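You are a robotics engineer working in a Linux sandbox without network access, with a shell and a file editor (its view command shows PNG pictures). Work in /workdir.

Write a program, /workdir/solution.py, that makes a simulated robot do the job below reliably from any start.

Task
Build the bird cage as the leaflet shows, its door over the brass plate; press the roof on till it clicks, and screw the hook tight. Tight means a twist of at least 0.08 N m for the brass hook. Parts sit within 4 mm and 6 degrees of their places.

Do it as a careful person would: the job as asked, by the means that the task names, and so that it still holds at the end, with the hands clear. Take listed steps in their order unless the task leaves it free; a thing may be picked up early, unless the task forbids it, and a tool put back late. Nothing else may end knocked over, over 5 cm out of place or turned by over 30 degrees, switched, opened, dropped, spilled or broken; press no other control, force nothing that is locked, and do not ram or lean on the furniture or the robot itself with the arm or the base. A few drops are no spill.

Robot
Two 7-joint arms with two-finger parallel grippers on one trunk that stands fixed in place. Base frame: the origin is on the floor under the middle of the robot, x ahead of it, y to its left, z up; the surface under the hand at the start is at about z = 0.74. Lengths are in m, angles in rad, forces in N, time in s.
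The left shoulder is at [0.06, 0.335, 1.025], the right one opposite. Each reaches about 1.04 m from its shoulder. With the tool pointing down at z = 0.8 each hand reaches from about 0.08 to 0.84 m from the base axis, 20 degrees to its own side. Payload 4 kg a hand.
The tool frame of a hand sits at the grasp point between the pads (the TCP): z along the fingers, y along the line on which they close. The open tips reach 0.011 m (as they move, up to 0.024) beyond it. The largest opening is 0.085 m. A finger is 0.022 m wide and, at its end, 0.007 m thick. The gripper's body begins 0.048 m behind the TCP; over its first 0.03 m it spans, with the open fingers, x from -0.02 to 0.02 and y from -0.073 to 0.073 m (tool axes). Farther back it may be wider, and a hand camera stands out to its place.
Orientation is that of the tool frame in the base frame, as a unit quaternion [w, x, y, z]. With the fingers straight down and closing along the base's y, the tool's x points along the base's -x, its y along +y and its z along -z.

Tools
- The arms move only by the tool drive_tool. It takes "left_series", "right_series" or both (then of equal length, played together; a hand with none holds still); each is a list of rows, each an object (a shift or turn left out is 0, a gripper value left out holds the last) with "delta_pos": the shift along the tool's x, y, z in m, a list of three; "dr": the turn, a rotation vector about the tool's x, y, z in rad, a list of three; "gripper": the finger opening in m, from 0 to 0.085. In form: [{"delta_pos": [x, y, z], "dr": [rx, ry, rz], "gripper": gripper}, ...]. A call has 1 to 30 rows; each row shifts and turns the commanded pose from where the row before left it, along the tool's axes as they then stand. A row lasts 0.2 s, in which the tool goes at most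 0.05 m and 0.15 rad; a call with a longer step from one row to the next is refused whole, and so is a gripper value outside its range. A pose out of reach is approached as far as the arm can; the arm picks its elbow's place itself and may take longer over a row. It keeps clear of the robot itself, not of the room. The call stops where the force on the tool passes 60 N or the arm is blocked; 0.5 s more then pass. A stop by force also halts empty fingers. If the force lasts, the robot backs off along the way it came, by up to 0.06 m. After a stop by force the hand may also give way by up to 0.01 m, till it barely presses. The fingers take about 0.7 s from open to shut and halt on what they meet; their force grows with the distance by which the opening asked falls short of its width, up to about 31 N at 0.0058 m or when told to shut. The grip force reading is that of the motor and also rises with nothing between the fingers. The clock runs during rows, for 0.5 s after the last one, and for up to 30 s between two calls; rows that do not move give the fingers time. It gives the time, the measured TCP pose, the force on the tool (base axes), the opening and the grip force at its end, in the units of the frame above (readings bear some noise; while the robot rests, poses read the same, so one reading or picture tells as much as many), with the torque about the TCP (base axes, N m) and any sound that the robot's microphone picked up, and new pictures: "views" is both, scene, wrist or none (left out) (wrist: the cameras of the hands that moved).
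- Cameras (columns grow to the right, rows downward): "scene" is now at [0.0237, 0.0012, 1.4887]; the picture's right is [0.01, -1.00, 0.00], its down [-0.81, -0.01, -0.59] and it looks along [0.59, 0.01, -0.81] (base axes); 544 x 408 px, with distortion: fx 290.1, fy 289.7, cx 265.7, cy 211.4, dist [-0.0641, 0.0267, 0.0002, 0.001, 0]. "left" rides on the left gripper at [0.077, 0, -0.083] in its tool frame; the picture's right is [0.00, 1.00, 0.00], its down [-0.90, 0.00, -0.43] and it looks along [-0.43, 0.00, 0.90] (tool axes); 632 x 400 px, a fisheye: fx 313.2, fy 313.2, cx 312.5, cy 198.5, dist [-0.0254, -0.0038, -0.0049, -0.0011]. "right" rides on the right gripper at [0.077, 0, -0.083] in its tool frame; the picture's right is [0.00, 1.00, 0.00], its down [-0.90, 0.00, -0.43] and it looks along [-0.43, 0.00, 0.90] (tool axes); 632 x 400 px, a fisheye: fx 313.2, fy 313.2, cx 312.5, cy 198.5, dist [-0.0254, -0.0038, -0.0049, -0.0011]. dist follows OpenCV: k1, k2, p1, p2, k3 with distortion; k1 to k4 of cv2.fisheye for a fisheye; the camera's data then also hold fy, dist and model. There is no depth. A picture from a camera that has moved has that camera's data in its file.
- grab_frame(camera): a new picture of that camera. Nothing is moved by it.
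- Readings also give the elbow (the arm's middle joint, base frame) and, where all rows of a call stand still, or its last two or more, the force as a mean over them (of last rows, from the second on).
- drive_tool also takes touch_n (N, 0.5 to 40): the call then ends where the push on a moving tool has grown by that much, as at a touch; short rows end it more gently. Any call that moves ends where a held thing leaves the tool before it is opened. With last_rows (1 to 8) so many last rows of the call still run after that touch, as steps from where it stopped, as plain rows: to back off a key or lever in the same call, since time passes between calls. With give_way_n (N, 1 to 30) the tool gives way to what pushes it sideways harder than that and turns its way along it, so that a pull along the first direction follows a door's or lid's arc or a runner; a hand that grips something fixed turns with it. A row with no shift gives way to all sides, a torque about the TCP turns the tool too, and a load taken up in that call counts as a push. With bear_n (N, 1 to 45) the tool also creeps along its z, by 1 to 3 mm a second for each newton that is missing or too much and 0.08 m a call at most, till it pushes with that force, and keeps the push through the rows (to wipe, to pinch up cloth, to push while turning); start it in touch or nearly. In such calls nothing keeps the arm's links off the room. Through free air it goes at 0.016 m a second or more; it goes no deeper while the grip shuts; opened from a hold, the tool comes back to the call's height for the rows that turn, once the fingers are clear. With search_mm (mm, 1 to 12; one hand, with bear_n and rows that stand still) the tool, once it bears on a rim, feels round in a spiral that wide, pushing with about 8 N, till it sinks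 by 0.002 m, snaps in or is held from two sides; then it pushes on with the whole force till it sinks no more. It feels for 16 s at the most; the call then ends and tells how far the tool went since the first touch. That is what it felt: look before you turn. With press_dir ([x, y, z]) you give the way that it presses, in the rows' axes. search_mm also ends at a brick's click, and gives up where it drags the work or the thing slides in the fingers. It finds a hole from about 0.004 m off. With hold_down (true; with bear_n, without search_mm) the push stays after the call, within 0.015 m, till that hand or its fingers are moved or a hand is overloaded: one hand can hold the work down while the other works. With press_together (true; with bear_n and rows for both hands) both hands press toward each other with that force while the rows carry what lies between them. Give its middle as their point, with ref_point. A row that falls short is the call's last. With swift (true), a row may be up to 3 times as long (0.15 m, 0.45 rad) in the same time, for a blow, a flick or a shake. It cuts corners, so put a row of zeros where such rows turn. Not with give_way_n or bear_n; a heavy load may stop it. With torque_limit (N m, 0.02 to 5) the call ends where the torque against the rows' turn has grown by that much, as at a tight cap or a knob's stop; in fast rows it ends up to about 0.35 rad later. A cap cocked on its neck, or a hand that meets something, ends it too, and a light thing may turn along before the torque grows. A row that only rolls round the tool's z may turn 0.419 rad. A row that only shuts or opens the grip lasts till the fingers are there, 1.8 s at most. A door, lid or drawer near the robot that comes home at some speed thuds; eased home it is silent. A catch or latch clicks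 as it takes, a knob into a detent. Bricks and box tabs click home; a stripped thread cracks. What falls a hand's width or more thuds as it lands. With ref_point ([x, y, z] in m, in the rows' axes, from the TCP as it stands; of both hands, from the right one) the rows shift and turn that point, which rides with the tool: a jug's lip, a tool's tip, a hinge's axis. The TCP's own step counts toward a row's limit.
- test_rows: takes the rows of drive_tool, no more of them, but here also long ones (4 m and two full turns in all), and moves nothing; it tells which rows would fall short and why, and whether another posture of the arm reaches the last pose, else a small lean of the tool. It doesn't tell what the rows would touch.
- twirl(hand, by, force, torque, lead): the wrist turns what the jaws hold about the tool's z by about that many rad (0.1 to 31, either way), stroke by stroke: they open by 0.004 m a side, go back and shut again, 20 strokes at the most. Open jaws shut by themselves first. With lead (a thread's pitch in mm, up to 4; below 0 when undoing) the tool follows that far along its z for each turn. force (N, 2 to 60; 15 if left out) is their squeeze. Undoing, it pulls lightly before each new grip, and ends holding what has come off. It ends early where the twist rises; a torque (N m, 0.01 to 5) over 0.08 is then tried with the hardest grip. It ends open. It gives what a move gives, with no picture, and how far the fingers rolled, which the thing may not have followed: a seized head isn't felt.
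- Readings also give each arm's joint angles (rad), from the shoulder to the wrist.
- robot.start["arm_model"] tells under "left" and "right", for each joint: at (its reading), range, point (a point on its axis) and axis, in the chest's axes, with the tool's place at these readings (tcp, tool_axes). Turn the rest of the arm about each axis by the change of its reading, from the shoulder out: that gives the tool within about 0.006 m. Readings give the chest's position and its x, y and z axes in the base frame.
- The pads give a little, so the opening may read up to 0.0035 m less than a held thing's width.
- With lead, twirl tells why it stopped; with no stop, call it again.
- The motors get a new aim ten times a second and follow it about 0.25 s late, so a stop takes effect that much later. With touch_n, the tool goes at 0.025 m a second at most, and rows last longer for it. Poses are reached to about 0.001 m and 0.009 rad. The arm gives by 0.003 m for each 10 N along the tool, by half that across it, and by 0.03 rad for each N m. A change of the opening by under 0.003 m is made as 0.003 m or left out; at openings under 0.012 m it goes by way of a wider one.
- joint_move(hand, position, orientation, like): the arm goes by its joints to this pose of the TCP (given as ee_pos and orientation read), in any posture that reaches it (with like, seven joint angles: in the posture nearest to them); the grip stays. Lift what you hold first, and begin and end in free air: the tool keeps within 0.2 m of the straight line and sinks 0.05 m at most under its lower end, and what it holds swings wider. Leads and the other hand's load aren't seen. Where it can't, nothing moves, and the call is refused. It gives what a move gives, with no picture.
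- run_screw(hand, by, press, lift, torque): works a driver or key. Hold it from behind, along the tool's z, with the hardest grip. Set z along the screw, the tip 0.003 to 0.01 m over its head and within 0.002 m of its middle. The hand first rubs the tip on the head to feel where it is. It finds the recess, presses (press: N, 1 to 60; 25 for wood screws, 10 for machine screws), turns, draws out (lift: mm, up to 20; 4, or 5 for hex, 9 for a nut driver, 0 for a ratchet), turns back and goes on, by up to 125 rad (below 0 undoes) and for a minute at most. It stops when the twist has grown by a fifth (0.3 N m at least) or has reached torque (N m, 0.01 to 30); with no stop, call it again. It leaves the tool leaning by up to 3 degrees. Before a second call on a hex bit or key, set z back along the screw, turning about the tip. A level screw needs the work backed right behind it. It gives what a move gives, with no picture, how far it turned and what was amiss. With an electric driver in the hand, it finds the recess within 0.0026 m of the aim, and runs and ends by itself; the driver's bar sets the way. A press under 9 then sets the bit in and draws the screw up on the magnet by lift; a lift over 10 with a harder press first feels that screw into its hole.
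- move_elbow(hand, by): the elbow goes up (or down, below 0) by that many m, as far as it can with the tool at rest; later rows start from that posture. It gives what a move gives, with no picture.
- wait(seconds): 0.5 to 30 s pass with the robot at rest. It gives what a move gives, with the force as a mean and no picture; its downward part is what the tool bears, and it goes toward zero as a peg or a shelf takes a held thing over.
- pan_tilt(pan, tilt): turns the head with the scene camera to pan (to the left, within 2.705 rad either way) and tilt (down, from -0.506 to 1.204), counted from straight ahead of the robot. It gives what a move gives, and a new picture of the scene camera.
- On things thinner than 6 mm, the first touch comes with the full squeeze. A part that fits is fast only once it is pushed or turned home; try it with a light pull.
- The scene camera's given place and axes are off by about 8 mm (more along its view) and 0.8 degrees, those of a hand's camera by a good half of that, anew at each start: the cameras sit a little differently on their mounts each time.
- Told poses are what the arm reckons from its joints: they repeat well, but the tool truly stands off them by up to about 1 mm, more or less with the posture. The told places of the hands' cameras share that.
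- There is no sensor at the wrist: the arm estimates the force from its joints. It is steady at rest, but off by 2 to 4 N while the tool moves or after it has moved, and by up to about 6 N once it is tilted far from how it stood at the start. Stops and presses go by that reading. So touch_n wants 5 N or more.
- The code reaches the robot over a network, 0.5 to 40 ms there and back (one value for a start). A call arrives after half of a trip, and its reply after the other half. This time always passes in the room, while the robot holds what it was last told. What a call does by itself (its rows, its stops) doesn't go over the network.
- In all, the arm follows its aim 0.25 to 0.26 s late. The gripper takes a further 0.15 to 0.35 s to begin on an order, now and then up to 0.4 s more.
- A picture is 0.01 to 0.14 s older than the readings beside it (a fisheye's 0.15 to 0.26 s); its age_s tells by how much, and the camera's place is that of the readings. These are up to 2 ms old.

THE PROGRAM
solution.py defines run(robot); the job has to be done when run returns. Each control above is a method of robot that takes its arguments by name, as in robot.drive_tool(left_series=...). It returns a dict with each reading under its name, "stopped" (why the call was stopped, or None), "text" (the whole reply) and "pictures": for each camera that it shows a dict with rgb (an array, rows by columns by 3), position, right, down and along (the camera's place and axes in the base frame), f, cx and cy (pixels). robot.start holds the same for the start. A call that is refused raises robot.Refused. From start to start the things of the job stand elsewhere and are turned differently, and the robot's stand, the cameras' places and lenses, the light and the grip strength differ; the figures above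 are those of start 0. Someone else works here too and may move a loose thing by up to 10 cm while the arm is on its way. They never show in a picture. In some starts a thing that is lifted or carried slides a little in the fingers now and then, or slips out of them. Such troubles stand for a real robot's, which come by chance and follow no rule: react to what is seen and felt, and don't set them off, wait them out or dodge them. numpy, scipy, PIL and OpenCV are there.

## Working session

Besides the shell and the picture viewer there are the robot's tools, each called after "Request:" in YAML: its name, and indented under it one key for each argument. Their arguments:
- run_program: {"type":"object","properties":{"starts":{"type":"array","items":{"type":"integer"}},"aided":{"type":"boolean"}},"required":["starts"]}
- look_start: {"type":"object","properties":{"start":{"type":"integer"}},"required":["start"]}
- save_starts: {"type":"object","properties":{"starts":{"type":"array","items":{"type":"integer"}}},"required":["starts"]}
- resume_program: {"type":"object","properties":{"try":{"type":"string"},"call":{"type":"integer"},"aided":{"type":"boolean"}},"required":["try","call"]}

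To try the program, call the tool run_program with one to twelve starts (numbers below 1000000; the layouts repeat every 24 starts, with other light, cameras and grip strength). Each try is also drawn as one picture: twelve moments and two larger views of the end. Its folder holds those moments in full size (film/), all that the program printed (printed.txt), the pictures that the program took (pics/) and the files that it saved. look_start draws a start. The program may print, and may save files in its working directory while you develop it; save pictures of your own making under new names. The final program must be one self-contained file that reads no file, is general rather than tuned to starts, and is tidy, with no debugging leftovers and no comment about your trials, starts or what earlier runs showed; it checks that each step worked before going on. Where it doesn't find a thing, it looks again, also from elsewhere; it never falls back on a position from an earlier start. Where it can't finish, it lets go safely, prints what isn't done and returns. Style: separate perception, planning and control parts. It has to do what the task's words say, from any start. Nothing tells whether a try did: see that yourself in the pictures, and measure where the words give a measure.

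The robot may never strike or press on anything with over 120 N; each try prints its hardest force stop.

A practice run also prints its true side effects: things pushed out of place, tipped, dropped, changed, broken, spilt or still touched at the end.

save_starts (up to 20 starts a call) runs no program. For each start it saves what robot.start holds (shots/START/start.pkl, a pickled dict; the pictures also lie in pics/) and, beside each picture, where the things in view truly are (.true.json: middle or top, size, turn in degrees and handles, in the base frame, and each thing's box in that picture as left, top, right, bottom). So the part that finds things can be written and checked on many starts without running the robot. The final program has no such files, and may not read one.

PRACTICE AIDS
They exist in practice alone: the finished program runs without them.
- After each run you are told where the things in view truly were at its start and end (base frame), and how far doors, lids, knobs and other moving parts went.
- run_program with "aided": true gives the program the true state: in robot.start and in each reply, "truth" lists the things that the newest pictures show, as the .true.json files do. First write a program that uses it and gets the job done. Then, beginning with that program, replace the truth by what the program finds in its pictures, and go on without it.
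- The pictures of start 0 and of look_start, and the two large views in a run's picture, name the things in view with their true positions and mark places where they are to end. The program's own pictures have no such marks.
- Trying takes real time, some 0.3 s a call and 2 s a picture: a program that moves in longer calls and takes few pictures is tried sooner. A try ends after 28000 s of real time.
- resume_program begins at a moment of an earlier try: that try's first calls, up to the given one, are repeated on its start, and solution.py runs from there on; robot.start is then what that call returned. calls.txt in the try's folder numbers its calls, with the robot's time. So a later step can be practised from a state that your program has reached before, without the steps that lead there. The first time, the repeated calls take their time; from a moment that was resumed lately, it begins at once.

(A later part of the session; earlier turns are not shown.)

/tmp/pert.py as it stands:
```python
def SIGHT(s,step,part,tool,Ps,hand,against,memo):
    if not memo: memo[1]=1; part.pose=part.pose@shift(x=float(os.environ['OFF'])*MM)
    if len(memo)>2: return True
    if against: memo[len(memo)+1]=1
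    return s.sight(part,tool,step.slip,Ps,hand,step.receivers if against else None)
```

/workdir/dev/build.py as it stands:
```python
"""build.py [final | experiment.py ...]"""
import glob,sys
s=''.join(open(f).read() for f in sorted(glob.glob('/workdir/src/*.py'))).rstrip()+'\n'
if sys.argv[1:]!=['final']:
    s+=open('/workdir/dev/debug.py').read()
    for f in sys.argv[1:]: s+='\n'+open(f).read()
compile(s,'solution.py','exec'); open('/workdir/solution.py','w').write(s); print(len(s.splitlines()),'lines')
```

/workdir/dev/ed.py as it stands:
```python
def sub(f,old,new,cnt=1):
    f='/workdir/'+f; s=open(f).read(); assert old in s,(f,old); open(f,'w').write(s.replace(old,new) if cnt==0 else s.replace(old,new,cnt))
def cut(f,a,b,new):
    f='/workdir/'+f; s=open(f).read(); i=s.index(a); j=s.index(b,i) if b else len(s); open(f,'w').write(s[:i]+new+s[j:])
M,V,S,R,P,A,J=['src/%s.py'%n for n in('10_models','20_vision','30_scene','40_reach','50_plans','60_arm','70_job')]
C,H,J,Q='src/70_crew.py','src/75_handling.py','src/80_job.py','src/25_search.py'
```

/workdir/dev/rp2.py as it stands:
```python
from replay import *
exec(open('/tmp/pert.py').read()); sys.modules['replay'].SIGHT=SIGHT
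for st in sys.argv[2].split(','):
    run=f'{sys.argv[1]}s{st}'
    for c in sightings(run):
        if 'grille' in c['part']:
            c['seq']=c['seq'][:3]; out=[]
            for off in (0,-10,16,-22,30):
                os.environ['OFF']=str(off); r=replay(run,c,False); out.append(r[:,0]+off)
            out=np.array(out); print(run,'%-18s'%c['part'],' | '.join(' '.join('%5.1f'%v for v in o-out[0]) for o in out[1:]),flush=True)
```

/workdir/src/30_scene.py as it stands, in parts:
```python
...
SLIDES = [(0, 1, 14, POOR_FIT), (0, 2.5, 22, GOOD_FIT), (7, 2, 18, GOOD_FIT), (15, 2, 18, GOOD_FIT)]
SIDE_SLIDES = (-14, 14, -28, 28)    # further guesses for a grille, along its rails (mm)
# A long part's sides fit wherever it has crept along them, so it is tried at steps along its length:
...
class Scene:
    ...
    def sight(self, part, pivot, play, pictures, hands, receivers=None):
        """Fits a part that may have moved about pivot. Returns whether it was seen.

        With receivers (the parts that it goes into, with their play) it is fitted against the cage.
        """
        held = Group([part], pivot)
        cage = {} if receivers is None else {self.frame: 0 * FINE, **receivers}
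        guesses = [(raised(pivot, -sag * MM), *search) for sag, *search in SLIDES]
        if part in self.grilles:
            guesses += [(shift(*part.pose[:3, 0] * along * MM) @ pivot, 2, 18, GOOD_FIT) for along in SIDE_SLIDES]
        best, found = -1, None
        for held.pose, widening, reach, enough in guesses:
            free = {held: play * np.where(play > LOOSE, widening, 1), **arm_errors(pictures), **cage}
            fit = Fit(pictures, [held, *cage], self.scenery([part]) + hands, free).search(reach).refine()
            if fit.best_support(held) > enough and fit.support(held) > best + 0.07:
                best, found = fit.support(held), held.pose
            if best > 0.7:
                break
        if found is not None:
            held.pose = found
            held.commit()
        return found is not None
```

```bash
cd /workdir && cat src/20_vision.py
```

```text
# ======================================================================================
# Perception: pictures, and the fitting of shapes to their edges
# ======================================================================================

# The hand camera as told, in the tool frame.
MOUNT = shift(0.0772, 0, -0.0832) @ turn("y", -25.45) @ turn("z", 90)


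def spread(*mm_and_degrees):
    """How far a pose may be off, along and about its own x, y and z; 0 holds it fixed."""
    return np.array(mm_and_degrees, float) * [MM, MM, MM, DEG, DEG, DEG]


ARM_ERROR = spread(0.7, 0.7, 0.7, 0.12, 0.12, 0.12)
MOUNT_ERROR = spread(3.5, 3.5, 6.5, 0.4, 0.4, 0.4)
NOWHERE = shift(z=-20)      # the pose of what has not been found: out of every sight and way


class Thing:
    """A shape at a pose."""

    def __init__(self, name, shape, pose=NOWHERE):
        self.name, self.shape, self.pose = name, shape, pose


class Group(Thing):
    """Things that are fitted as one body, about a pose of its own."""

    def __init__(self, members, pose):
        self.members = {member: inverse(pose) @ member.pose for member in members}
        solids = [solid._replace(pose=place @ solid.pose)
                  for member, place in self.members.items() for solid in member.shape.solids]
        super().__init__(members[0].name, Shape(solids, members[0].shape.spacing), pose)

    def commit(self):
        for member, place in self.members.items():
            member.pose = self.pose @ place


class Camera:
    """What is learnt about one camera: its mounting error and its colour cast."""

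    def __init__(self, name):
        self.name = name
        self.pose = np.eye(4)
        self.grey = None


class Picture:
    """One picture. Its pose is the error of the arm that carried the camera."""

    def __init__(self, data, camera, opening):
        self.data, self.camera = data, camera
        self.rgb = data["rgb"].astype(np.float32)
        u, _, vt = np.linalg.svd(np.array([data["right"], data["down"], data["along"]]).T)
        self.told = shift(*data["position"])
        self.told[:3, :3] = u @ vt
        self.pose = np.eye(4)
        self.pads = hand_shape(round(opening, 4))

    @property
    def carrier(self):
        return self.told @ self.pose

    @property
    def tool(self):
        return self.carrier @ inverse(MOUNT)

    @property
    def view(self):
        return self.carrier @ self.camera.pose

    def _bent(self, angle):
        """The fisheye lens: how far from the picture's middle an angle of sight falls, in focal lengths."""
        k, square = self.data["dist"], np.minimum(angle, 1.2) ** 2
        return angle * (1 + square * (k[0] + square * (k[1] + square * (k[2] + square * k[3]))))

    def project(self, points):
        """Pixel positions of points, and which of them lie in the picture."""
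        x, y, z = np.moveaxis(apply(inverse(self.view), points), -1, 0)
        data, radius = self.data, np.hypot(x, y) + 1e-12
        angle = np.arctan2(radius, z)
        scale = self._bent(angle) / radius
        pixels = np.stack([data["f"] * x * scale + data["cx"], data["fy"] * y * scale + data["cy"]], -1)
        height, width = self.rgb.shape[:2]
        inside = (angle < 1.02) & (pixels > 3).all(-1) & (pixels < (width - 4, height - 4)).all(-1)
        return pixels, inside

    def rays(self, step):
        """The direction of sight of every step-th pixel, as rows by columns."""
        data = self.data
        v, u = np.mgrid[:self.rgb.shape[0]:step, :self.rgb.shape[1]:step]
        flat = np.dstack([(u - data["cx"]) / data["f"], (v - data["cy"]) / data["fy"]])
        angles = np.linspace(0, 1.2, 100)
        angle = np.interp(np.linalg.norm(flat, axis=2, keepdims=True), self._bent(angles), angles)
        return np.dstack([unit(flat) * np.sin(angle), np.cos(angle)]) @ self.view[:3, :3].T

    def sample(self, pixels):
        pixels = np.clip(pixels, -10, 2000).astype(np.float32)
        return cv2.remap(self.rgb, pixels, None, cv2.INTER_CUBIC, borderMode=cv2.BORDER_REPLICATE)

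    def tones(self, colours):
        """Colours in the terms of MATERIALS. A camera's first picture, a view of the whole table, sets its grey."""
        if self.camera.grey is None:
            self.camera.grey = self._table_grey()
        return raw_tones(colours) - self.camera.grey

    def _table_grey(self):
        x, y = np.meshgrid(np.arange(0.44, 1.0, 0.006), np.arange(-0.58, 0.54, 0.006))
        pixels, inside = self.project(np.dstack([x, y, np.full_like(x, TABLE_Z)]))
        tones = raw_tones(self.sample(pixels))[inside]
        grey = np.array([4.4, -0.15, 0.08], np.float32)
        for width in (0.3, 0.2, 0.12, 0.1):
            alike = abs(tones[:, 1:] - grey[1:]).max(1) < width
            if alike.sum() > 300:
                grey = np.median(tones[alike], 0)
        return grey


def raw_tones(colours):
    r, g, b = np.moveaxis(np.log(np.maximum(colours, 0) + 6), -1, 0)
    return np.stack([0.3 * r + 0.55 * g + 0.15 * b, r - b, g - r], -1)


def likeness(tones, colours):
    """0 to 1: how well tones agree with rows of COLOURS. In shadow, colours say less."""
    off = (tones - colours[..., :3]) / colours[..., 3:]
    shade = np.maximum(-off[..., 0], 0)
    return np.exp(-0.5 * ((off[..., 0] + 0.6 * shade) ** 2 + (off[..., 1:] ** 2).sum(-1) / (1 + 0.7 * shade ** 2)))


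def first_hits(things, eye, rays):
    """Depth, material and face normal of what each ray meets first."""
    depth = np.full(len(rays), 10.0)
    material = np.full(len(rays), MATERIAL["unknown"])
    normal = np.zeros((len(rays), 3))
    for thing in things:
        shape = thing.shape
        start, ways = apply(inverse(thing.pose), eye), rays @ thing.pose[:3, :3] + 1e-12
        a, b = (shape.low - start) / ways, (shape.high - start) / ways
        entry = np.maximum(np.minimum(a, b).max(1), 0)
        near = np.flatnonzero((entry < np.maximum(a, b).min(1)) & (entry < depth))
        if len(near):
            distance, solid, face = shape.cast(start, ways[near])
            hit = distance < depth[near]
            depth[near[hit]] = distance[hit]
            material[near[hit]] = shape.materials[solid[hit]]
            normal[near[hit]] = face[hit] @ thing.pose[:3, :3].T
    return depth, material, normal


class Trace:
    """The edges of one thing that one picture should show, and the evidence across each."""
    STEP = 0.5
    SHAPE_ERROR = 0.6 * MM

    def __init__(self, picture, thing, scenery, reach, coarse):
        self.picture, self.thing = picture, thing
        self._select(scenery)
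        if len(self.points):
            self._scan(reach, np.clip(0.22 / self.distance, 1, 4)[:, None] if coarse else 1)

    def _select(self, scenery):
        picture, pose = self.picture, self.thing.pose
        eye = picture.view[:3, 3]
        local, tangent = self.thing.shape.edges(apply(inverse(pose), eye))
        points, tangent = apply(pose, local), tangent @ pose[:3, :3].T
        across = np.cross(unit(points - eye), tangent)
        keep = picture.project(points)[1] & (np.linalg.norm(across, axis=1) > 0.25)
        local, points, tangent, across = local[keep], points[keep], tangent[keep], unit(across[keep])
        distance = np.linalg.norm(points - eye, axis=1)
        steps = np.array([-1.8, -0.03, 0.03, 1.8])[:, None, None] / picture.data["f"]
        rays = unit(unit(points - eye) + steps * across).reshape(-1, 3)
        depth, material, normal = (a.reshape(4, len(points), *a.shape[1:]) for a in first_hits(scenery, eye, rays))

        def same_face(i, j):
            return (material[i] == material[j]) & (np.linalg.norm(abs(normal[i]) - abs(normal[j]), axis=1) < 0.3)

        keep = abs(depth[1:3].min(0) - distance) < 1.5 * MM
        keep &= same_face(0, 1) & same_face(2, 3) & ~same_face(1, 2)
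        keep &= (material != MATERIAL["hand"]).all(0) & (depth.min(0) > distance - 12 * MM)
        self.points, self.sides = local[keep], material[1:3, keep]
        self.tangent, self.across, self.distance = tangent[keep], across[keep], distance[keep]
        self.grain = np.clip(self.SHAPE_ERROR * picture.data["f"] / self.distance, 1, 2)       # pixels

    def _scan(self, reach, stride):
        """Looks across each edge, as far as reach times stride pixels."""
        picture, points = self.picture, apply(self.thing.pose, self.points)
        self.pixels = picture.project(points)[0]
        along = unit(picture.project(points + 1e-4 * self.tangent)[0] - self.pixels)
        normal = along[:, ::-1] * (1, -1)
        side = picture.project(points + 1e-4 * self.across)[0] - self.pixels
        normal *= np.sign((normal * side).sum(1))[:, None]
        self.normal = normal / stride
        offsets = np.arange(-reach - 2, reach + 2.01, self.STEP)
        lines = self.pixels[:, None] + offsets[:, None] * (normal * stride)[:, None]
        colours = np.mean([picture.sample(lines + k * along[:, None]) for k in (-2, -1, 0, 1, 2)], 0)
        self.offsets = offsets[4:-4]
        slope = np.linalg.norm(colours[:, 2:] - colours[:, :-2], axis=2)
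        before, slope, after = slope[:, 2:-4], slope[:, 3:-3], slope[:, 4:-2]
        peak = (slope >= before) & (slope > after)
        self.places = self.offsets + self.STEP * peak * (after - before) / (2 * (2 * slope - before - after) + 1e-6)
        tones = picture.tones(colours)
        plausible = [0.12 + likeness(tones[:, part], COLOURS[materials][:, None]) ** 0.5
                     for part, materials in zip((slice(1, -7), slice(7, -1)), self.sides)]
        contrast = (slope / (0.14 * colours[:, 4:-4].mean(2) + 6)) ** 2
        self.evidence = peak * contrast / (1 + contrast) * plausible[0] * plausible[1]

    def linearise(self):
        """Where each edge lies across its scan line now, and how that changes as it moves."""
        points = apply(self.thing.pose, self.points)
        moved = points + 1e-5 * np.vstack([np.zeros(3), np.eye(3)])[:, None]
        offsets = ((self.picture.project(moved)[0] - self.pixels) * self.normal).sum(2)
        return points, offsets[0], (offsets[1:] - offsets[0]).T / 1e-5


class Fit:
    """Adjusts the poses of things, cameras and pictures till the shapes' edges meet those seen.

    free maps each of them to its spread; targets are the things whose edges are used.
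    """
    NOISE = 1.0     # pixels; more than one edge point's error, as neighbours err alike

    def __init__(self, pictures, targets, scenery, free, fingers=False):
        self.pictures, self.targets, self.free, self.fingers = pictures, targets, free, fingers
        self.scenery = [thing for thing in scenery if thing not in targets] + targets
        self.prior = {item: item.pose for item in free}
        self.scale = np.concatenate(list(free.values()))
        self.state = np.zeros(len(self.scale))
        self.traces, self.found = [], []
        self.information = np.eye(len(self.scale))

    def _set(self, state):
        self.state = state
        for item, six in zip(self.free, (state * self.scale).reshape(-1, 6)):
            item.pose = self.prior[item] @ twist(six)

    def _trace(self, targets, reach, coarse=False):
        self.traces = []
        for picture in self.pictures:
            hand = [Thing("pads", picture.pads, picture.tool)]
            for thing in targets + (hand if self.fingers else []):
                trace = Trace(picture, thing, self.scenery + hand, reach, coarse and thing in targets)
                if len(trace.points):
                    self.traces.append(trace)

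    def _linearise(self):
        offsets, rows = [], []
        for trace in self.traces:
            picture, riding = trace.picture, trace.thing not in self.targets
            if riding:
                trace.thing.pose = picture.tool
            points, offset, gradient = trace.linearise()
            movers = {trace.thing: (trace.thing.pose, 1), picture.camera: (picture.view, -1)}
            if not riding:
                movers[picture] = (picture.carrier, -1)
            block = np.zeros((len(points), len(self.free), 6))
            for index, item in enumerate(self.free):
                if item in movers:
                    pose, sign = movers[item]
                    axes = (pose @ inverse(item.pose) @ self.prior[item])[:3, :3]
                    block[:, index] = sign * np.c_[gradient @ axes, np.cross(points - pose[:3, 3], gradient) @ axes]
            offsets.append(offset)
            rows.append(block.reshape(len(points), -1) * self.scale)
        return np.concatenate(offsets), np.vstack(rows)

    def search(self, reach=14):
        """Draws many poses from the spreads and narrows down on those with most evidence for the first target."""
        self._trace(self.targets[:1], reach, coarse=True)
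        if not self.traces:
            return self
        offsets, rows = self._linearise()
        evidence = np.vstack([trace.evidence for trace in self.traces])
        some = slice(None, None, len(rows) // 400 + 1)
        offsets, rows, evidence = offsets[some], rows[some], evidence[some]
        chance = np.random.default_rng(0)
        draws = self.state + 1.2 * chance.standard_normal((3000, len(self.state))) * (self.scale > 0)
        draws[0] = self.state
        for blur in (reach / 5, reach / 7, reach / 10, 1.0, 0.7):
            smooth = gaussian_filter1d(evidence, blur / Trace.STEP, axis=1, mode="constant")
            smooth = np.log(0.15 + smooth * 2.5 * blur / Trace.STEP)
            smooth = np.pad(smooth - smooth.mean(1, keepdims=True), ((0, 0), (1, 1)))
            bins = np.rint((offsets + (draws - self.state) @ rows.T + reach) / Trace.STEP).astype(int) + 1
            score = smooth[np.arange(len(rows)), np.clip(bins, 0, smooth.shape[1] - 1)].sum(1)
            best = draws[np.argsort(2 * (draws ** 2).sum(1) - score)[:40]]
            steps = best[chance.integers(40, size=1500)] - best[chance.integers(40, size=1500)]
            draws = np.vstack([best, best[chance.integers(40, size=1500)] + steps * chance.random((1500, 1))])
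        self._set(best[0])
        return self

    def refine(self, widths=(2.0, 1.5, 1.0)):
        """Least squares on the nearest good edges, taken from ever narrower bands."""
        for band in (widths, (0.8, 0.7, 0.6)):
            self._trace(self.targets, math.ceil(4 * band[0]))
            if not self.traces:
                break
            evidence = np.vstack([trace.evidence for trace in self.traces])
            places = np.vstack([trace.places for trace in self.traces])
            grain = np.concatenate([trace.grain for trace in self.traces])
            for width in np.repeat(band, 2):
                offsets, rows = self._linearise()
                misses = places - offsets[:, None]
                weights = evidence * np.exp(-0.5 * (misses / (width * grain[:, None])) ** 2)
                best = np.arange(len(rows)), weights.argmax(1)
                miss, weight = misses[best], weights[best] / self.NOISE ** 2
                self.information = rows.T @ (rows * weight[:, None]) + np.eye(len(self.state))
                self._set(self.state + np.linalg.solve(self.information, rows.T @ (weight * miss) - self.state))
            hits = (abs(miss) < grain) & (evidence[best] > 0.2)
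            self.found = np.split(hits, np.cumsum([len(trace.points) for trace in self.traces])[:-1])
        return self

    def _hits(self, thing, picture=None):
        hits = [found[trace.sides[0] != trace.sides[1]] for trace, found in zip(self.traces, self.found)
                if trace.thing is thing and picture in (None, trace.picture)]
        return np.concatenate(hits + [np.zeros(5, bool)])

    def support(self, thing, picture=None):
        """The share of a thing's edges against other materials that was found where it should be."""
        return self._hits(thing, picture).mean()

    def surplus(self, thing):
        """How many more of those edge points were found in a picture than chance would give."""
        return (self._hits(thing) - 0.45).sum() / len(self.pictures)

    def best_support(self, thing):
        return max(self.support(thing, picture) for picture in self.pictures)
```

```bash
cd /workdir && cp -r src dev/src_run39b && python3 - <<'E'
exec(open('dev/ed.py').read())
sub(S,"SIDE_SLIDES = (-14, 14, -28, 28) ","SIDE_SLIDES = (-9, 9, -18, 18, -28, 28) ")
sub(S,"            if best > 0.7:\n","            if best > (0.8 if cage and part in self.grilles else 0.7):\n")
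E
python3 dev/build.py; sed -i 's/r\[:,0\]+off/r[:,0]/' dev/rp2.py; cd dev; (time OMP_NUM_THREADS=1 timeout 560 python3 rp2.py 39 83) 2>&1 | tail & (OMP_NUM_THREADS=1 timeout 560 python3 rp2.py 39 73) 2>&1 | tail; wait
```

```text
2534 lines
39s83 first side grille  -10.1  -0.0  -0.0 |   3.5   0.2   0.0 | -23.1   0.2   0.0 |   2.4   0.2   0.0
39s83 second side grille -11.3   0.1   0.0 |  13.9   0.0  -0.0 |  -2.1   0.0  -0.0 |  28.5   0.1   0.0
39s83 back grille          1.2  -0.0  -0.0 |  -3.1   0.0  -0.0 |   0.1  -0.0  -0.0 |  -2.3   0.0   0.0
39s83 front grille        -5.6  -0.0   0.0 |  -0.2   0.1   0.0 |  -5.8  -0.0   0.0 |  -0.2   0.0   0.0

real	1m45.544s
user	1m40.492s
sys	0m4.048s
39s73 first side grille   -9.6  -0.0  -0.0 |  17.2   0.0  -0.0 | -22.2   0.0  -0.0 |  36.7   0.0   0.0
39s73 second side grille  -9.8   0.0   0.0 |  14.2  -0.0  -0.0 | -17.0   0.0   0.0 |  30.5  -0.0  -0.0
39s73 back grille          1.3  -0.0  -0.0 |  -2.8  -0.0  -0.0 |  -0.7  -0.5  -0.0 |  -2.9  -0.0  -0.0
39s73 front grille        -8.8  -0.1  -0.0 |  25.8  -0.2   0.0 |   4.5   0.1  -0.0 |   0.6  -0.0  -0.0
```

```bash
cd /workdir && python3 dev/build.py && awk 'length>120' src/*.py; cp -r src dev/src_run40; df -h /workdir | tail -1; du -sh runs
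```

```text
2534 lines
/dev/vda        252G   21G   62G  25% /
19G	runs
```

Request:
run_program:
  starts: [77,82,81,72,96,97,98,99,100,101,102,103]
  aided: true

```text
start 77: the program ran to its end; ended at 1529 s after 693 calls; force stops 0; side effects: none; picture: runs/040_start77/film.png
truly, at the start (base frame, m): side grille middle [0.751, 0.284, 0.832], turned -79.0 degrees; side grille middle [0.805, 0.294, 0.832], turned -79.0 degrees; back grille middle [0.872, 0.307, 0.832], turned -79.0 degrees; front grille middle [0.69, 0.272, 0.832], turned -79.0 degrees; sliding door middle [0.513, -0.331, 0.794], turned -93.0 degrees; floor pan middle [0.517, 0.188, 0.751], turned -84.0 degrees; wooden perch middle [0.5, 0.38, 0.772], turned -115.0 degrees; seed cup middle [0.53, -0.178, 0.755], turned -87.0 degrees; seed cup middle [0.497, -0.255, 0.755], turned -94.0 degrees; cage roof middle [0.706, -0.275, 0.771], turned -96.0 degrees; brass hook middle [0.519, -0.401, 0.79], turned -3.0 degrees; door holder middle [0.521, -0.356, 0.761], turned -93.0 degrees; cage frame middle [0.615, -0.02, 0.834], turned -90.0 degrees
truly, at the end (base frame, m): side grille middle [0.616, -0.108, 0.844], turned 0.0 degrees; side grille middle [0.616, 0.068, 0.844], turned -180.0 degrees; back grille middle [0.69, -0.019, 0.844], turned 90.0 degrees; front grille middle [0.515, -0.02, 0.844], turned -90.0 degrees; sliding door middle [0.506, -0.02, 0.822], turned -90.0 degrees; floor pan middle [0.616, -0.02, 0.769], turned -90.0 degrees; wooden perch middle [0.616, -0.02, 0.846], turned -90.0 degrees; seed cup middle [0.686, -0.062, 0.857], turned 135.0 degrees; seed cup middle [0.685, 0.023, 0.857], turned -4.0 degrees; cage roof middle [0.615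, -0.02, 0.952], turned -90.0 degrees; brass hook middle [0.615, -0.02, 1.004], turned 2.0 degrees; perch holder middle [0.5, 0.38, 0.757], turned -115.0 degrees; door holder middle [0.521, -0.356, 0.761], turned -93.0 degrees
The floor pan is in place.
The first side grille is in place.
The second side grille is in place.
The back grille is in place.
The first seed cup is in place.
The second seed cup is in place.
The perch is in place.
The front grille is in place.
The sliding door is in place.
The roof is in place.
The hook is in place.
The cage is built, the roof has clicked and the hook is tight.

start 82: the program ran to its end; ended at 1468 s after 677 calls; force stops 0; side effects: none; picture: runs/040_start82/film.png
truly, at the start (base frame, m): side grille middle [0.724, 0.259, 0.832], turned -83.0 degrees; side grille middle [0.778, 0.265, 0.832], turned -83.0 degrees; back grille middle [0.846, 0.273, 0.832], turned -83.0 degrees; front grille middle [0.662, 0.252, 0.832], turned -83.0 degrees; sliding door middle [0.509, -0.363, 0.794], turned -126.0 degrees; floor pan middle [0.532, 0.18, 0.751], turned -87.0 degrees; wooden perch middle [0.503, 0.368, 0.772], turned -66.0 degrees; seed cup middle [0.512, -0.167, 0.755], turned -108.0 degrees; seed cup middle [0.517, -0.278, 0.755], turned -63.0 degrees; cage roof middle [0.693, -0.291, 0.771], turned -92.0 degrees; brass hook middle [0.476, -0.425, 0.79], turned -36.0 degrees; cage frame middle [0.615, -0.02, 0.834], turned -90.0 degrees; door holder middle [0.502, -0.388, 0.761], turned -126.0 degrees
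truly, at the end (base frame, m): side grille middle [0.615, -0.108, 0.844], turned 0.0 degrees; side grille middle [0.615, 0.068, 0.844], turned -180.0 degrees; back grille middle [0.69, -0.02, 0.844], turned 90.0 degrees; front grille middle [0.515, -0.02, 0.844], turned -90.0 degrees; sliding door middle [0.505, -0.02, 0.822], turned -90.0 degrees; floor pan middle [0.615, -0.02, 0.769], turned -90.0 degrees; wooden perch middle [0.615, -0.02, 0.846], turned -90.0 degrees; seed cup middle [0.685, -0.064, 0.857], turned 110.0 degrees; seed cup middle [0.685, 0.023, 0.857], turned 27.0 degrees; cage roof middle [0.615, -0.02, 0.952], turned -90.0 degrees; brass hook middle [0.615, -0.02, 1.004], turned 2.0 degrees; door holder middle [0.502, -0.388, 0.761], turned -126.0 degrees; perch holder middle [0.503, 0.368, 0.757], turned -66.0 degrees
The floor pan is in place.
The first side grille is in place.
The second side grille is in place.
The back grille is in place.
The first seed cup is in place.
The second seed cup is in place.
The perch is in place.
The front grille is in place.
The sliding door is in place.
The roof is in place.
The hook is in place.
The cage is built, the roof has clicked and the hook is tight.

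start 81: the program ran to its end; ended at 1606 s after 697 calls; force stops 0; side effects: none; picture: runs/040_start81/film.png
truly, at the start (base frame, m): side grille middle [0.746, 0.266, 0.832], turned -63.0 degrees; side grille middle [0.796, 0.29, 0.832], turned -63.0 degrees; back grille middle [0.857, 0.321, 0.832], turned -63.0 degrees; front grille middle [0.691, 0.238, 0.832], turned -63.0 degrees; sliding door middle [0.466, -0.34, 0.794], turned -83.0 degrees; floor pan middle [0.526, 0.187, 0.751], turned -80.0 degrees; wooden perch middle [0.531, 0.378, 0.772], turned -70.0 degrees; seed cup middle [0.486, -0.167, 0.755], turned -68.0 degrees; seed cup middle [0.459, -0.24, 0.755], turned -93.0 degrees; cage roof middle [0.705, -0.288, 0.771], turned -88.0 degrees; brass hook middle [0.484, -0.408, 0.79], turned 7.0 degrees; door holder middle [0.478, -0.364, 0.761], turned -83.0 degrees; cage frame middle [0.615, -0.02, 0.834], turned -90.0 degrees
truly, at the end (base frame, m): side grille middle [0.616, -0.107, 0.844], turned 0.0 degrees; side grille middle [0.615, 0.068, 0.844], turned -180.0 degrees; back grille middle [0.689, -0.019, 0.844], turned 90.0 degrees; front grille middle [0.515, -0.02, 0.844], turned -90.0 degrees; sliding door middle [0.505, -0.02, 0.822], turned -90.0 degrees; floor pan middle [0.615, -0.02, 0.769], turned -90.0 degrees; wooden perch middle [0.616, -0.02, 0.846], turned -90.0 degrees; seed cup middle [0.685, 0.024, 0.857], turned 14.0 degrees; seed cup middle [0.685, -0.062, 0.857], turned -34.0 degrees; cage roof middle [0.615, -0.02, 0.952], turned -90.0 degrees; brass hook middle [0.615, -0.02, 1.004], turned 3.0 degrees; door holder middle [0.478, -0.364, 0.761], turned -83.0 degrees; perch holder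 middle [0.531, 0.378, 0.757], turned -70.0 degrees
The floor pan is in place.
The first side grille is in place.
The second side grille is in place.
The back grille is in place.
Trouble: the first seed cup is not where it was.
The first seed cup is in place.
The second seed cup is in place.
The perch is in place.
The front grille is in place.
The sliding door is in place.
The roof is in place.
The hook is in place.
The cage is built, the roof has clicked and the hook is tight.

start 72: the program ran to its end; ended at 1681 s after 692 calls; force stops 0; side effects: none; picture: runs/040_start72/film.png
truly, at the start (base frame, m): side grille middle [0.72, 0.22, 0.832], turned -92.0 degrees; side grille middle [0.775, 0.218, 0.832], turned -92.0 degrees; back grille middle [0.844, 0.216, 0.832], turned -92.0 degrees; front grille middle [0.659, 0.222, 0.832], turned -92.0 degrees; sliding door middle [0.466, -0.299, 0.794], turned -90.0 degrees; floor pan middle [0.557, 0.195, 0.751], turned -89.0 degrees; wooden perch middle [0.511, 0.378, 0.772], turned -86.0 degrees; seed cup middle [0.48, -0.171, 0.755], turned -105.0 degrees; seed cup middle [0.55, -0.269, 0.755], turned -101.0 degrees; cage roof middle [0.728, -0.295, 0.771], turned -78.0 degrees; brass hook middle [0.476, -0.369, 0.79], turned 0.0 degrees; door holder middle [0.475, -0.324, 0.761], turned -90.0 degrees; perch holder middle [0.511, 0.378, 0.757], turned -86.0 degrees; cage frame middle [0.615, -0.02, 0.834], turned -90.0 degrees; grille holder middle [0.748, 0.219, 0.765], turned -92.0 degrees
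truly, at the end (base frame, m): side grille middle [0.615, -0.108, 0.844], turned 0.0 degrees; side grille middle [0.615, 0.068, 0.844], turned -180.0 degrees; back grille middle [0.69, -0.02, 0.844], turned 90.0 degrees; front grille middle [0.515, -0.019, 0.844], turned -90.0 degrees; sliding door middle [0.505, -0.019, 0.822], turned -90.0 degrees; floor pan middle [0.615, -0.019, 0.769], turned -90.0 degrees; wooden perch middle [0.615, -0.022, 0.846], turned -90.0 degrees; seed cup middle [0.685, -0.062, 0.857], turned 121.0 degrees; seed cup middle [0.685, 0.023, 0.857], turned -177.0 degrees; cage roof middle [0.615, -0.02, 0.952], turned -90.0 degrees; brass hook middle [0.615, -0.02, 1.004], turned 2.0 degrees; door holder middle [0.475, -0.324, 0.761], turned -90.0 degrees; perch holder middle [0.511, 0.378, 0.757], turned -86.0 degrees
The floor pan is in place.
The first side grille is in place.
The second side grille is in place.
The back grille is in place.
The first seed cup is in place.
Trouble: the second seed cup is not where it was.
The second seed cup is in place.
The perch is in place.
The front grille is in place.
The sliding door is in place.
The roof is in place.
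The hook is in place.
The cage is built, the roof has clicked and the hook is tight.

start 96: the program ran to its end; ended at 1463 s after 670 calls; force stops 0; side effects: none; picture: runs/040_start96/film.png
truly, at the start (base frame, m): side grille middle [0.72, 0.22, 0.832], turned -92.0 degrees; side grille middle [0.775, 0.218, 0.832], turned -92.0 degrees; back grille middle [0.844, 0.216, 0.832], turned -92.0 degrees; front grille middle [0.659, 0.222, 0.832], turned -92.0 degrees; sliding door middle [0.466, -0.299, 0.794], turned -90.0 degrees; floor pan middle [0.557, 0.195, 0.751], turned -89.0 degrees; wooden perch middle [0.511, 0.378, 0.772], turned -86.0 degrees; seed cup middle [0.48, -0.171, 0.755], turned -105.0 degrees; seed cup middle [0.55, -0.269, 0.755], turned -101.0 degrees; cage roof middle [0.728, -0.295, 0.771], turned -78.0 degrees; brass hook middle [0.476, -0.369, 0.79], turned 0.0 degrees; door holder middle [0.475, -0.324, 0.761], turned -90.0 degrees; cage frame middle [0.615, -0.02, 0.834], turned -90.0 degrees; perch holder middle [0.511, 0.378, 0.757], turned -86.0 degrees
truly, at the end (base frame, m): side grille middle [0.615, -0.107, 0.844], turned 0.0 degrees; side grille middle [0.615, 0.068, 0.844], turned -180.0 degrees; back grille middle [0.69, -0.02, 0.844], turned 90.0 degrees; front grille middle [0.515, -0.019, 0.844], turned -90.0 degrees; sliding door middle [0.505, -0.019, 0.822], turned -90.0 degrees; floor pan middle [0.615, -0.019, 0.769], turned -90.0 degrees; wooden perch middle [0.615, -0.02, 0.846], turned -90.0 degrees; seed cup middle [0.685, -0.063, 0.857], turned -92.0 degrees; seed cup middle [0.685, 0.022, 0.857], turned 177.0 degrees; cage roof middle [0.615, -0.02, 0.952], turned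 -90.0 degrees; brass hook middle [0.615, -0.02, 1.004], turned 1.0 degrees; door holder middle [0.475, -0.323, 0.761], turned -90.0 degrees; perch holder middle [0.511, 0.378, 0.757], turned -86.0 degrees
The floor pan is in place.
The first side grille is in place.
The second side grille is in place.
The back grille is in place.
The first seed cup is in place.
The second seed cup is in place.
The perch is in place.
The front grille is in place.
The sliding door is in place.
The roof is in place.
The hook is in place.
The cage is built, the roof has clicked and the hook is tight.

start 97: the program ran to its end; ended at 1514 s after 676 calls; force stops 0; side effects: none; picture: runs/040_start97/film.png
truly, at the start (base frame, m): side grille middle [0.735, 0.238, 0.832], turned -88.0 degrees; side grille middle [0.79, 0.24, 0.832], turned -88.0 degrees; back grille middle [0.858, 0.242, 0.832], turned -88.0 degrees; front grille middle [0.673, 0.235, 0.832], turned -88.0 degrees; sliding door middle [0.547, -0.389, 0.794], turned -108.0 degrees; floor pan middle [0.532, 0.204, 0.751], turned -90.0 degrees; wooden perch middle [0.574, 0.389, 0.772], turned -115.0 degrees; seed cup middle [0.467, -0.152, 0.755], turned -68.0 degrees; seed cup middle [0.573, -0.213, 0.755], turned -71.0 degrees; cage roof middle [0.72, -0.28, 0.771], turned -90.0 degrees; brass hook middle [0.534, -0.458, 0.79], turned -18.0 degrees; perch holder middle [0.574, 0.389, 0.757], turned -115.0 degrees; door holder middle [0.548, -0.415, 0.761], turned -108.0 degrees; cage frame middle [0.615, -0.02, 0.834], turned -90.0 degrees; grille holder middle [0.763, 0.239, 0.765], turned -88.0 degrees
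truly, at the end (base frame, m): side grille middle [0.616, -0.107, 0.844], turned 0.0 degrees; side grille middle [0.615, 0.069, 0.844], turned -180.0 degrees; back grille middle [0.69, -0.02, 0.844], turned 90.0 degrees; front grille middle [0.515, -0.019, 0.844], turned -90.0 degrees; sliding door middle [0.505, -0.019, 0.822], turned -90.0 degrees; floor pan middle [0.615, -0.02, 0.769], turned -90.0 degrees; wooden perch middle [0.615, -0.02, 0.846], turned -90.0 degrees; seed cup middle [0.685, -0.063, 0.857], turned -48.0 degrees; seed cup middle [0.684, 0.023, 0.857], turned -91.0 degrees; cage roof middle [0.615, -0.02, 0.952], turned -90.0 degrees; brass hook middle [0.615, -0.02, 1.004], turned 0.0 degrees; door holder middle [0.548, -0.415, 0.761], turned -108.0 degrees
The floor pan is in place.
The first side grille is in place.
The second side grille is in place.
The back grille is in place.
The first seed cup is in place.
The second seed cup is in place.
The perch is in place.
The front grille is in place.
The sliding door is in place.
The roof is in place.
The hook is in place.
The cage is built, the roof has clicked and the hook is tight.

start 98: the program ran to its end; ended at 702 s after 231 calls; force stops 0; side effects: none; picture: runs/040_start98/film.png
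truly, at the start (base frame, m): side grille middle [0.713, 0.21, 0.832], turned -91.0 degrees; side grille middle [0.768, 0.209, 0.832], turned -91.0 degrees; back grille middle [0.837, 0.207, 0.832], turned -91.0 degrees; front grille middle [0.652, 0.211, 0.832], turned -91.0 degrees; sliding door middle [0.503, -0.381, 0.794], turned -85.0 degrees; floor pan middle [0.533, 0.192, 0.751], turned -93.0 degrees; wooden perch middle [0.539, 0.378, 0.772], turned -66.0 degrees; seed cup middle [0.542, -0.197, 0.755], turned -92.0 degrees; seed cup middle [0.461, -0.15, 0.755], turned -70.0 degrees; cage roof middle [0.701, -0.264, 0.771], turned -90.0 degrees; brass hook middle [0.518, -0.45, 0.79], turned 5.0 degrees; door holder middle [0.514, -0.405, 0.761], turned -85.0 degrees; cage frame middle [0.615, -0.02, 0.834], turned -90.0 degrees; perch holder middle [0.539, 0.378, 0.757], turned -66.0 degrees
truly, at the end (base frame, m): side grille middle [0.713, 0.21, 0.832], turned -91.0 degrees; side grille middle [0.768, 0.209, 0.832], turned -91.0 degrees; back grille middle [0.837, 0.207, 0.832], turned -91.0 degrees; front grille middle [0.652, 0.211, 0.832], turned -91.0 degrees; sliding door middle [0.503, -0.381, 0.794], turned -85.0 degrees; floor pan middle [0.533, 0.192, 0.751], turned -93.0 degrees; wooden perch middle [0.539, 0.378, 0.772], turned -66.0 degrees; seed cup middle [0.542, -0.197, 0.755], turned -92.0 degrees; seed cup middle [0.461, -0.15, 0.755], turned -70.0 degrees; cage roof middle [0.701, -0.264, 0.771], turned -90.0 degrees; brass hook middle [0.518, -0.45, 0.79], turned 5.0 degrees; door holder middle [0.514, -0.405, 0.761], turned -85.0 degrees; perch holder middle [0.539, 0.378, 0.757], turned -66.0 degrees
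Trouble: the cameras could not be calibrated on the frame.
Trouble: the cameras could not be calibrated on the frame.
Trouble: the cameras could not be calibrated on the frame.
Trouble: the cameras could not be calibrated on the frame.
Trouble: the cameras could not be calibrated on the frame.
Trouble: the cameras could not be calibrated on the frame.
Not done: floor pan, first side grille, second side grille, back grille, first seed cup, second seed cup, perch, front grille, sliding door, roof, hook.

start 99: the program ran to its end; ended at 1447 s after 645 calls; force stops 0; side effects: none; picture: runs/040_start99/film.png
truly, at the start (base frame, m): side grille middle [0.752, 0.228, 0.832], turned -83.0 degrees; side grille middle [0.806, 0.235, 0.832], turned -83.0 degrees; back grille middle [0.874, 0.243, 0.832], turned -83.0 degrees; front grille middle [0.69, 0.221, 0.832], turned -83.0 degrees; sliding door middle [0.49, -0.328, 0.794], turned -97.0 degrees; floor pan middle [0.545, 0.191, 0.751], turned -80.0 degrees; wooden perch middle [0.506, 0.38, 0.772], turned -74.0 degrees; seed cup middle [0.538, -0.191, 0.755], turned -88.0 degrees; seed cup middle [0.466, -0.14, 0.755], turned -93.0 degrees; cage roof middle [0.722, -0.27, 0.771], turned -97.0 degrees; brass hook middle [0.491, -0.399, 0.79], turned -7.0 degrees; cage frame middle [0.615, -0.02, 0.834], turned -90.0 degrees; door holder middle [0.496, -0.354, 0.761], turned -97.0 degrees; perch holder middle [0.506, 0.38, 0.757], turned -74.0 degrees
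truly, at the end (base frame, m): side grille middle [0.615, -0.108, 0.844], turned 0.0 degrees; side grille middle [0.616, 0.068, 0.844], turned -180.0 degrees; back grille middle [0.69, -0.02, 0.844], turned 90.0 degrees; front grille middle [0.515, -0.02, 0.844], turned -90.0 degrees; sliding door middle [0.505, -0.02, 0.822], turned -90.0 degrees; floor pan middle [0.615, -0.021, 0.769], turned -90.0 degrees; wooden perch middle [0.615, -0.02, 0.846], turned -90.0 degrees; seed cup middle [0.686, -0.063, 0.857], turned 140.0 degrees; seed cup middle [0.685, 0.022, 0.857], turned -29.0 degrees; cage roof middle [0.615, -0.02, 0.952], turned -90.0 degrees; brass hook middle [0.615, -0.02, 1.004], turned 1.0 degrees; door holder middle [0.496, -0.354, 0.761], turned -97.0 degrees; perch holder middle [0.506, 0.38, 0.757], turned -74.0 degrees
The floor pan is in place.
The first side grille is in place.
The second side grille is in place.
The back grille is in place.
The first seed cup is in place.
The second seed cup is in place.
The perch is in place.
The front grille is in place.
The sliding door is in place.
The roof is in place.
The hook is in place.
The cage is built, the roof has clicked and the hook is tight.

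start 100: the program ran to its end; ended at 1909 s after 827 calls; force stops 0; side effects: none; picture: runs/040_start100/film.png
truly, at the start (base frame, m): side grille middle [0.767, 0.283, 0.832], turned -108.0 degrees; side grille middle [0.819, 0.266, 0.832], turned -108.0 degrees; back grille middle [0.884, 0.246, 0.832], turned -108.0 degrees; front grille middle [0.708, 0.302, 0.832], turned -108.0 degrees; sliding door middle [0.465, -0.344, 0.794], turned -94.0 degrees; floor pan middle [0.532, 0.179, 0.751], turned -90.0 degrees; wooden perch middle [0.514, 0.388, 0.772], turned -101.0 degrees; seed cup middle [0.468, -0.116, 0.755], turned -91.0 degrees; seed cup middle [0.481, -0.211, 0.755], turned -68.0 degrees; cage roof middle [0.703, -0.267, 0.771], turned -82.0 degrees; brass hook middle [0.47, -0.414, 0.79], turned -4.0 degrees; door holder middle [0.473, -0.369, 0.761], turned -94.0 degrees; cage frame middle [0.615, -0.02, 0.834], turned -90.0 degrees; perch holder middle [0.514, 0.388, 0.757], turned -101.0 degrees
truly, at the end (base frame, m): side grille middle [0.615, -0.107, 0.844], turned 0.0 degrees; side grille middle [0.615, 0.069, 0.844], turned -180.0 degrees; back grille middle [0.689, -0.019, 0.844], turned 90.0 degrees; front grille middle [0.515, -0.019, 0.844], turned -90.0 degrees; sliding door middle [0.505, -0.019, 0.822], turned -90.0 degrees; floor pan middle [0.614, -0.02, 0.769], turned -90.0 degrees; wooden perch middle [0.615, -0.02, 0.846], turned -90.0 degrees; seed cup middle [0.685, 0.024, 0.857], turned -22.0 degrees; seed cup middle [0.685, -0.061, 0.857], turned -44.0 degrees; cage roof middle [0.615, -0.019, 0.952], turned -90.0 degrees; brass hook middle [0.615, -0.019, 1.004], turned 2.0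 degrees; door holder middle [0.473, -0.369, 0.761], turned -94.0 degrees; perch holder middle [0.514, 0.388, 0.757], turned -101.0 degrees
Trouble: the floor pan has shifted too far in the fingers.
Trouble: the fingers did not close on the floor pan.
The floor pan is in place.
The first side grille is in place.
The second side grille is in place.
The back grille is in place.
The first seed cup is in place.
The second seed cup is in place.
The perch is in place.
The front grille is in place.
The sliding door is in place.
Trouble: the roof slipped out of the fingers.
The roof is in place.
The hook is in place.
The cage is built, the roof has clicked and the hook is tight.

start 101: the program ran to its end; ended at 1487 s after 637 calls; force stops 0; side effects: none; picture: runs/040_start101/film.png
truly, at the start (base frame, m): side grille middle [0.751, 0.284, 0.832], turned -79.0 degrees; side grille middle [0.805, 0.294, 0.832], turned -79.0 degrees; back grille middle [0.872, 0.307, 0.832], turned -79.0 degrees; front grille middle [0.69, 0.272, 0.832], turned -79.0 degrees; sliding door middle [0.513, -0.331, 0.794], turned -93.0 degrees; floor pan middle [0.517, 0.188, 0.751], turned -84.0 degrees; wooden perch middle [0.5, 0.38, 0.772], turned -115.0 degrees; seed cup middle [0.53, -0.178, 0.755], turned -87.0 degrees; seed cup middle [0.497, -0.255, 0.755], turned -94.0 degrees; cage roof middle [0.706, -0.275, 0.771], turned -96.0 degrees; brass hook middle [0.519, -0.401, 0.79], turned -3.0 degrees; door holder middle [0.521, -0.356, 0.761], turned -93.0 degrees; cage frame middle [0.615, -0.02, 0.834], turned -90.0 degrees
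truly, at the end (base frame, m): side grille middle [0.615, -0.108, 0.844], turned 0.0 degrees; side grille middle [0.615, 0.068, 0.844], turned -180.0 degrees; back grille middle [0.69, -0.02, 0.844], turned 90.0 degrees; front grille middle [0.515, -0.019, 0.844], turned -90.0 degrees; sliding door middle [0.505, -0.02, 0.822], turned -90.0 degrees; floor pan middle [0.615, -0.02, 0.769], turned -90.0 degrees; wooden perch middle [0.615, -0.019, 0.846], turned -90.0 degrees; seed cup middle [0.684, -0.063, 0.857], turned 132.0 degrees; seed cup middle [0.684, 0.022, 0.857], turned -4.0 degrees; cage roof middle [0.615, -0.02, 0.952], turned -90.0 degrees; brass hook middle [0.615, -0.02, 1.004], turned 3.0 degrees; perch holder middle [0.5, 0.38, 0.757], turned -115.0 degrees; door holder middle [0.521, -0.356, 0.761], turned -93.0 degrees
The floor pan is in place.
The first side grille is in place.
The second side grille is in place.
The back grille is in place.
The first seed cup is in place.
The second seed cup is in place.
The perch is in place.
The front grille is in place.
The sliding door is in place.
The roof is in place.
The hook is in place.
The cage is built, the roof has clicked and the hook is tight.

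start 102: the program ran to its end; ended at 1476 s after 653 calls; force stops 0; side effects: none; picture: runs/040_start102/film.png
truly, at the start (base frame, m): side grille middle [0.733, 0.233, 0.832], turned -101.0 degrees; side grille middle [0.787, 0.222, 0.832], turned -101.0 degrees; back grille middle [0.854, 0.209, 0.832], turned -101.0 degrees; front grille middle [0.673, 0.245, 0.832], turned -101.0 degrees; sliding door middle [0.535, -0.385, 0.794], turned -92.0 degrees; floor pan middle [0.55, 0.19, 0.751], turned -90.0 degrees; wooden perch middle [0.539, 0.373, 0.772], turned -108.0 degrees; seed cup middle [0.46, -0.158, 0.755], turned -93.0 degrees; seed cup middle [0.552, -0.244, 0.755], turned -124.0 degrees; cage roof middle [0.72, -0.292, 0.771], turned -89.0 degrees; brass hook middle [0.541, -0.456, 0.79], turned -2.0 degrees; door holder middle [0.543, -0.411, 0.761], turned -92.0 degrees; cage frame middle [0.615, -0.02, 0.834], turned -90.0 degrees
truly, at the end (base frame, m): side grille middle [0.615, -0.108, 0.844], turned 0.0 degrees; side grille middle [0.615, 0.068, 0.844], turned 180.0 degrees; back grille middle [0.69, -0.02, 0.844], turned 90.0 degrees; front grille middle [0.515, -0.019, 0.844], turned -90.0 degrees; sliding door middle [0.505, -0.019, 0.822], turned -90.0 degrees; floor pan middle [0.614, -0.021, 0.769], turned -90.0 degrees; wooden perch middle [0.615, -0.02, 0.846], turned -90.0 degrees; seed cup middle [0.685, -0.062, 0.857], turned -64.0 degrees; seed cup middle [0.685, 0.023, 0.857], turned 148.0 degrees; cage roof middle [0.615, -0.02, 0.952], turned -90.0 degrees; brass hook middle [0.615, -0.02, 1.004], turned 1.0 degrees; perch holder middle [0.539, 0.373, 0.757], turned -108.0 degrees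; door holder middle [0.543, -0.411, 0.761], turned -92.0 degrees
The floor pan is in place.
The first side grille is in place.
The second side grille is in place.
The back grille is in place.
The first seed cup is in place.
The second seed cup is in place.
The perch is in place.
The front grille is in place.
The sliding door is in place.
The roof is in place.
The hook is in place.
The cage is built, the roof has clicked and the hook is tight.

start 103: the program ran to its end; ended at 2269 s after 967 calls; force stops 0; side effects: none; picture: runs/040_start103/film.png
truly, at the start (base frame, m): side grille middle [0.723, 0.251, 0.832], turned -98.0 degrees; side grille middle [0.777, 0.243, 0.832], turned -98.0 degrees; back grille middle [0.845, 0.234, 0.832], turned -98.0 degrees; front grille middle [0.662, 0.259, 0.832], turned -98.0 degrees; sliding door middle [0.462, -0.252, 0.794], turned -96.0 degrees; floor pan middle [0.536, 0.187, 0.751], turned -92.0 degrees; wooden perch middle [0.539, 0.392, 0.772], turned -89.0 degrees; seed cup middle [0.571, -0.176, 0.755], turned -92.0 degrees; seed cup middle [0.577, -0.281, 0.755], turned -85.0 degrees; cage roof middle [0.73, -0.27, 0.771], turned -86.0 degrees; brass hook middle [0.464, -0.322, 0.79], turned -6.0 degrees; door holder middle [0.468, -0.278, 0.761], turned -96.0 degrees; cage frame middle [0.615, -0.02, 0.834], turned -90.0 degrees
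truly, at the end (base frame, m): side grille middle [0.615, -0.108, 0.844], turned 0.0 degrees; side grille middle [0.614, 0.068, 0.844], turned -180.0 degrees; back grille middle [0.689, -0.02, 0.844], turned 90.0 degrees; front grille middle [0.514, -0.021, 0.844], turned -90.0 degrees; sliding door middle [0.504, -0.021, 0.822], turned -90.0 degrees; floor pan middle [0.615, -0.02, 0.769], turned -90.0 degrees; wooden perch middle [0.615, -0.02, 0.846], turned -90.0 degrees; seed cup middle [0.684, 0.023, 0.857], turned -175.0 degrees; seed cup middle [0.685, -0.063, 0.857], turned -175.0 degrees; cage roof middle [0.614, -0.02, 0.952], turned -90.0 degrees; brass hook middle [0.614, -0.02, 1.004], turned 1.0 degrees; door holder middle [0.468, -0.277, 0.761], turned -95.0 degrees; perch holder middle [0.539, 0.392, 0.757], turned -89.0 degrees
The floor pan is in place.
The first side grille is in place.
The second side grille is in place.
The back grille is in place.
The first seed cup is in place.
The second seed cup is in place.
The perch is in place.
The front grille is in place.
Trouble: the sliding door is not seen in its place.
Trouble: the sliding door is not where it was.
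The sliding door is in place.
The roof is in place.
The hook is in place.
The cage is built, the roof has clicked and the hook is tight.
```

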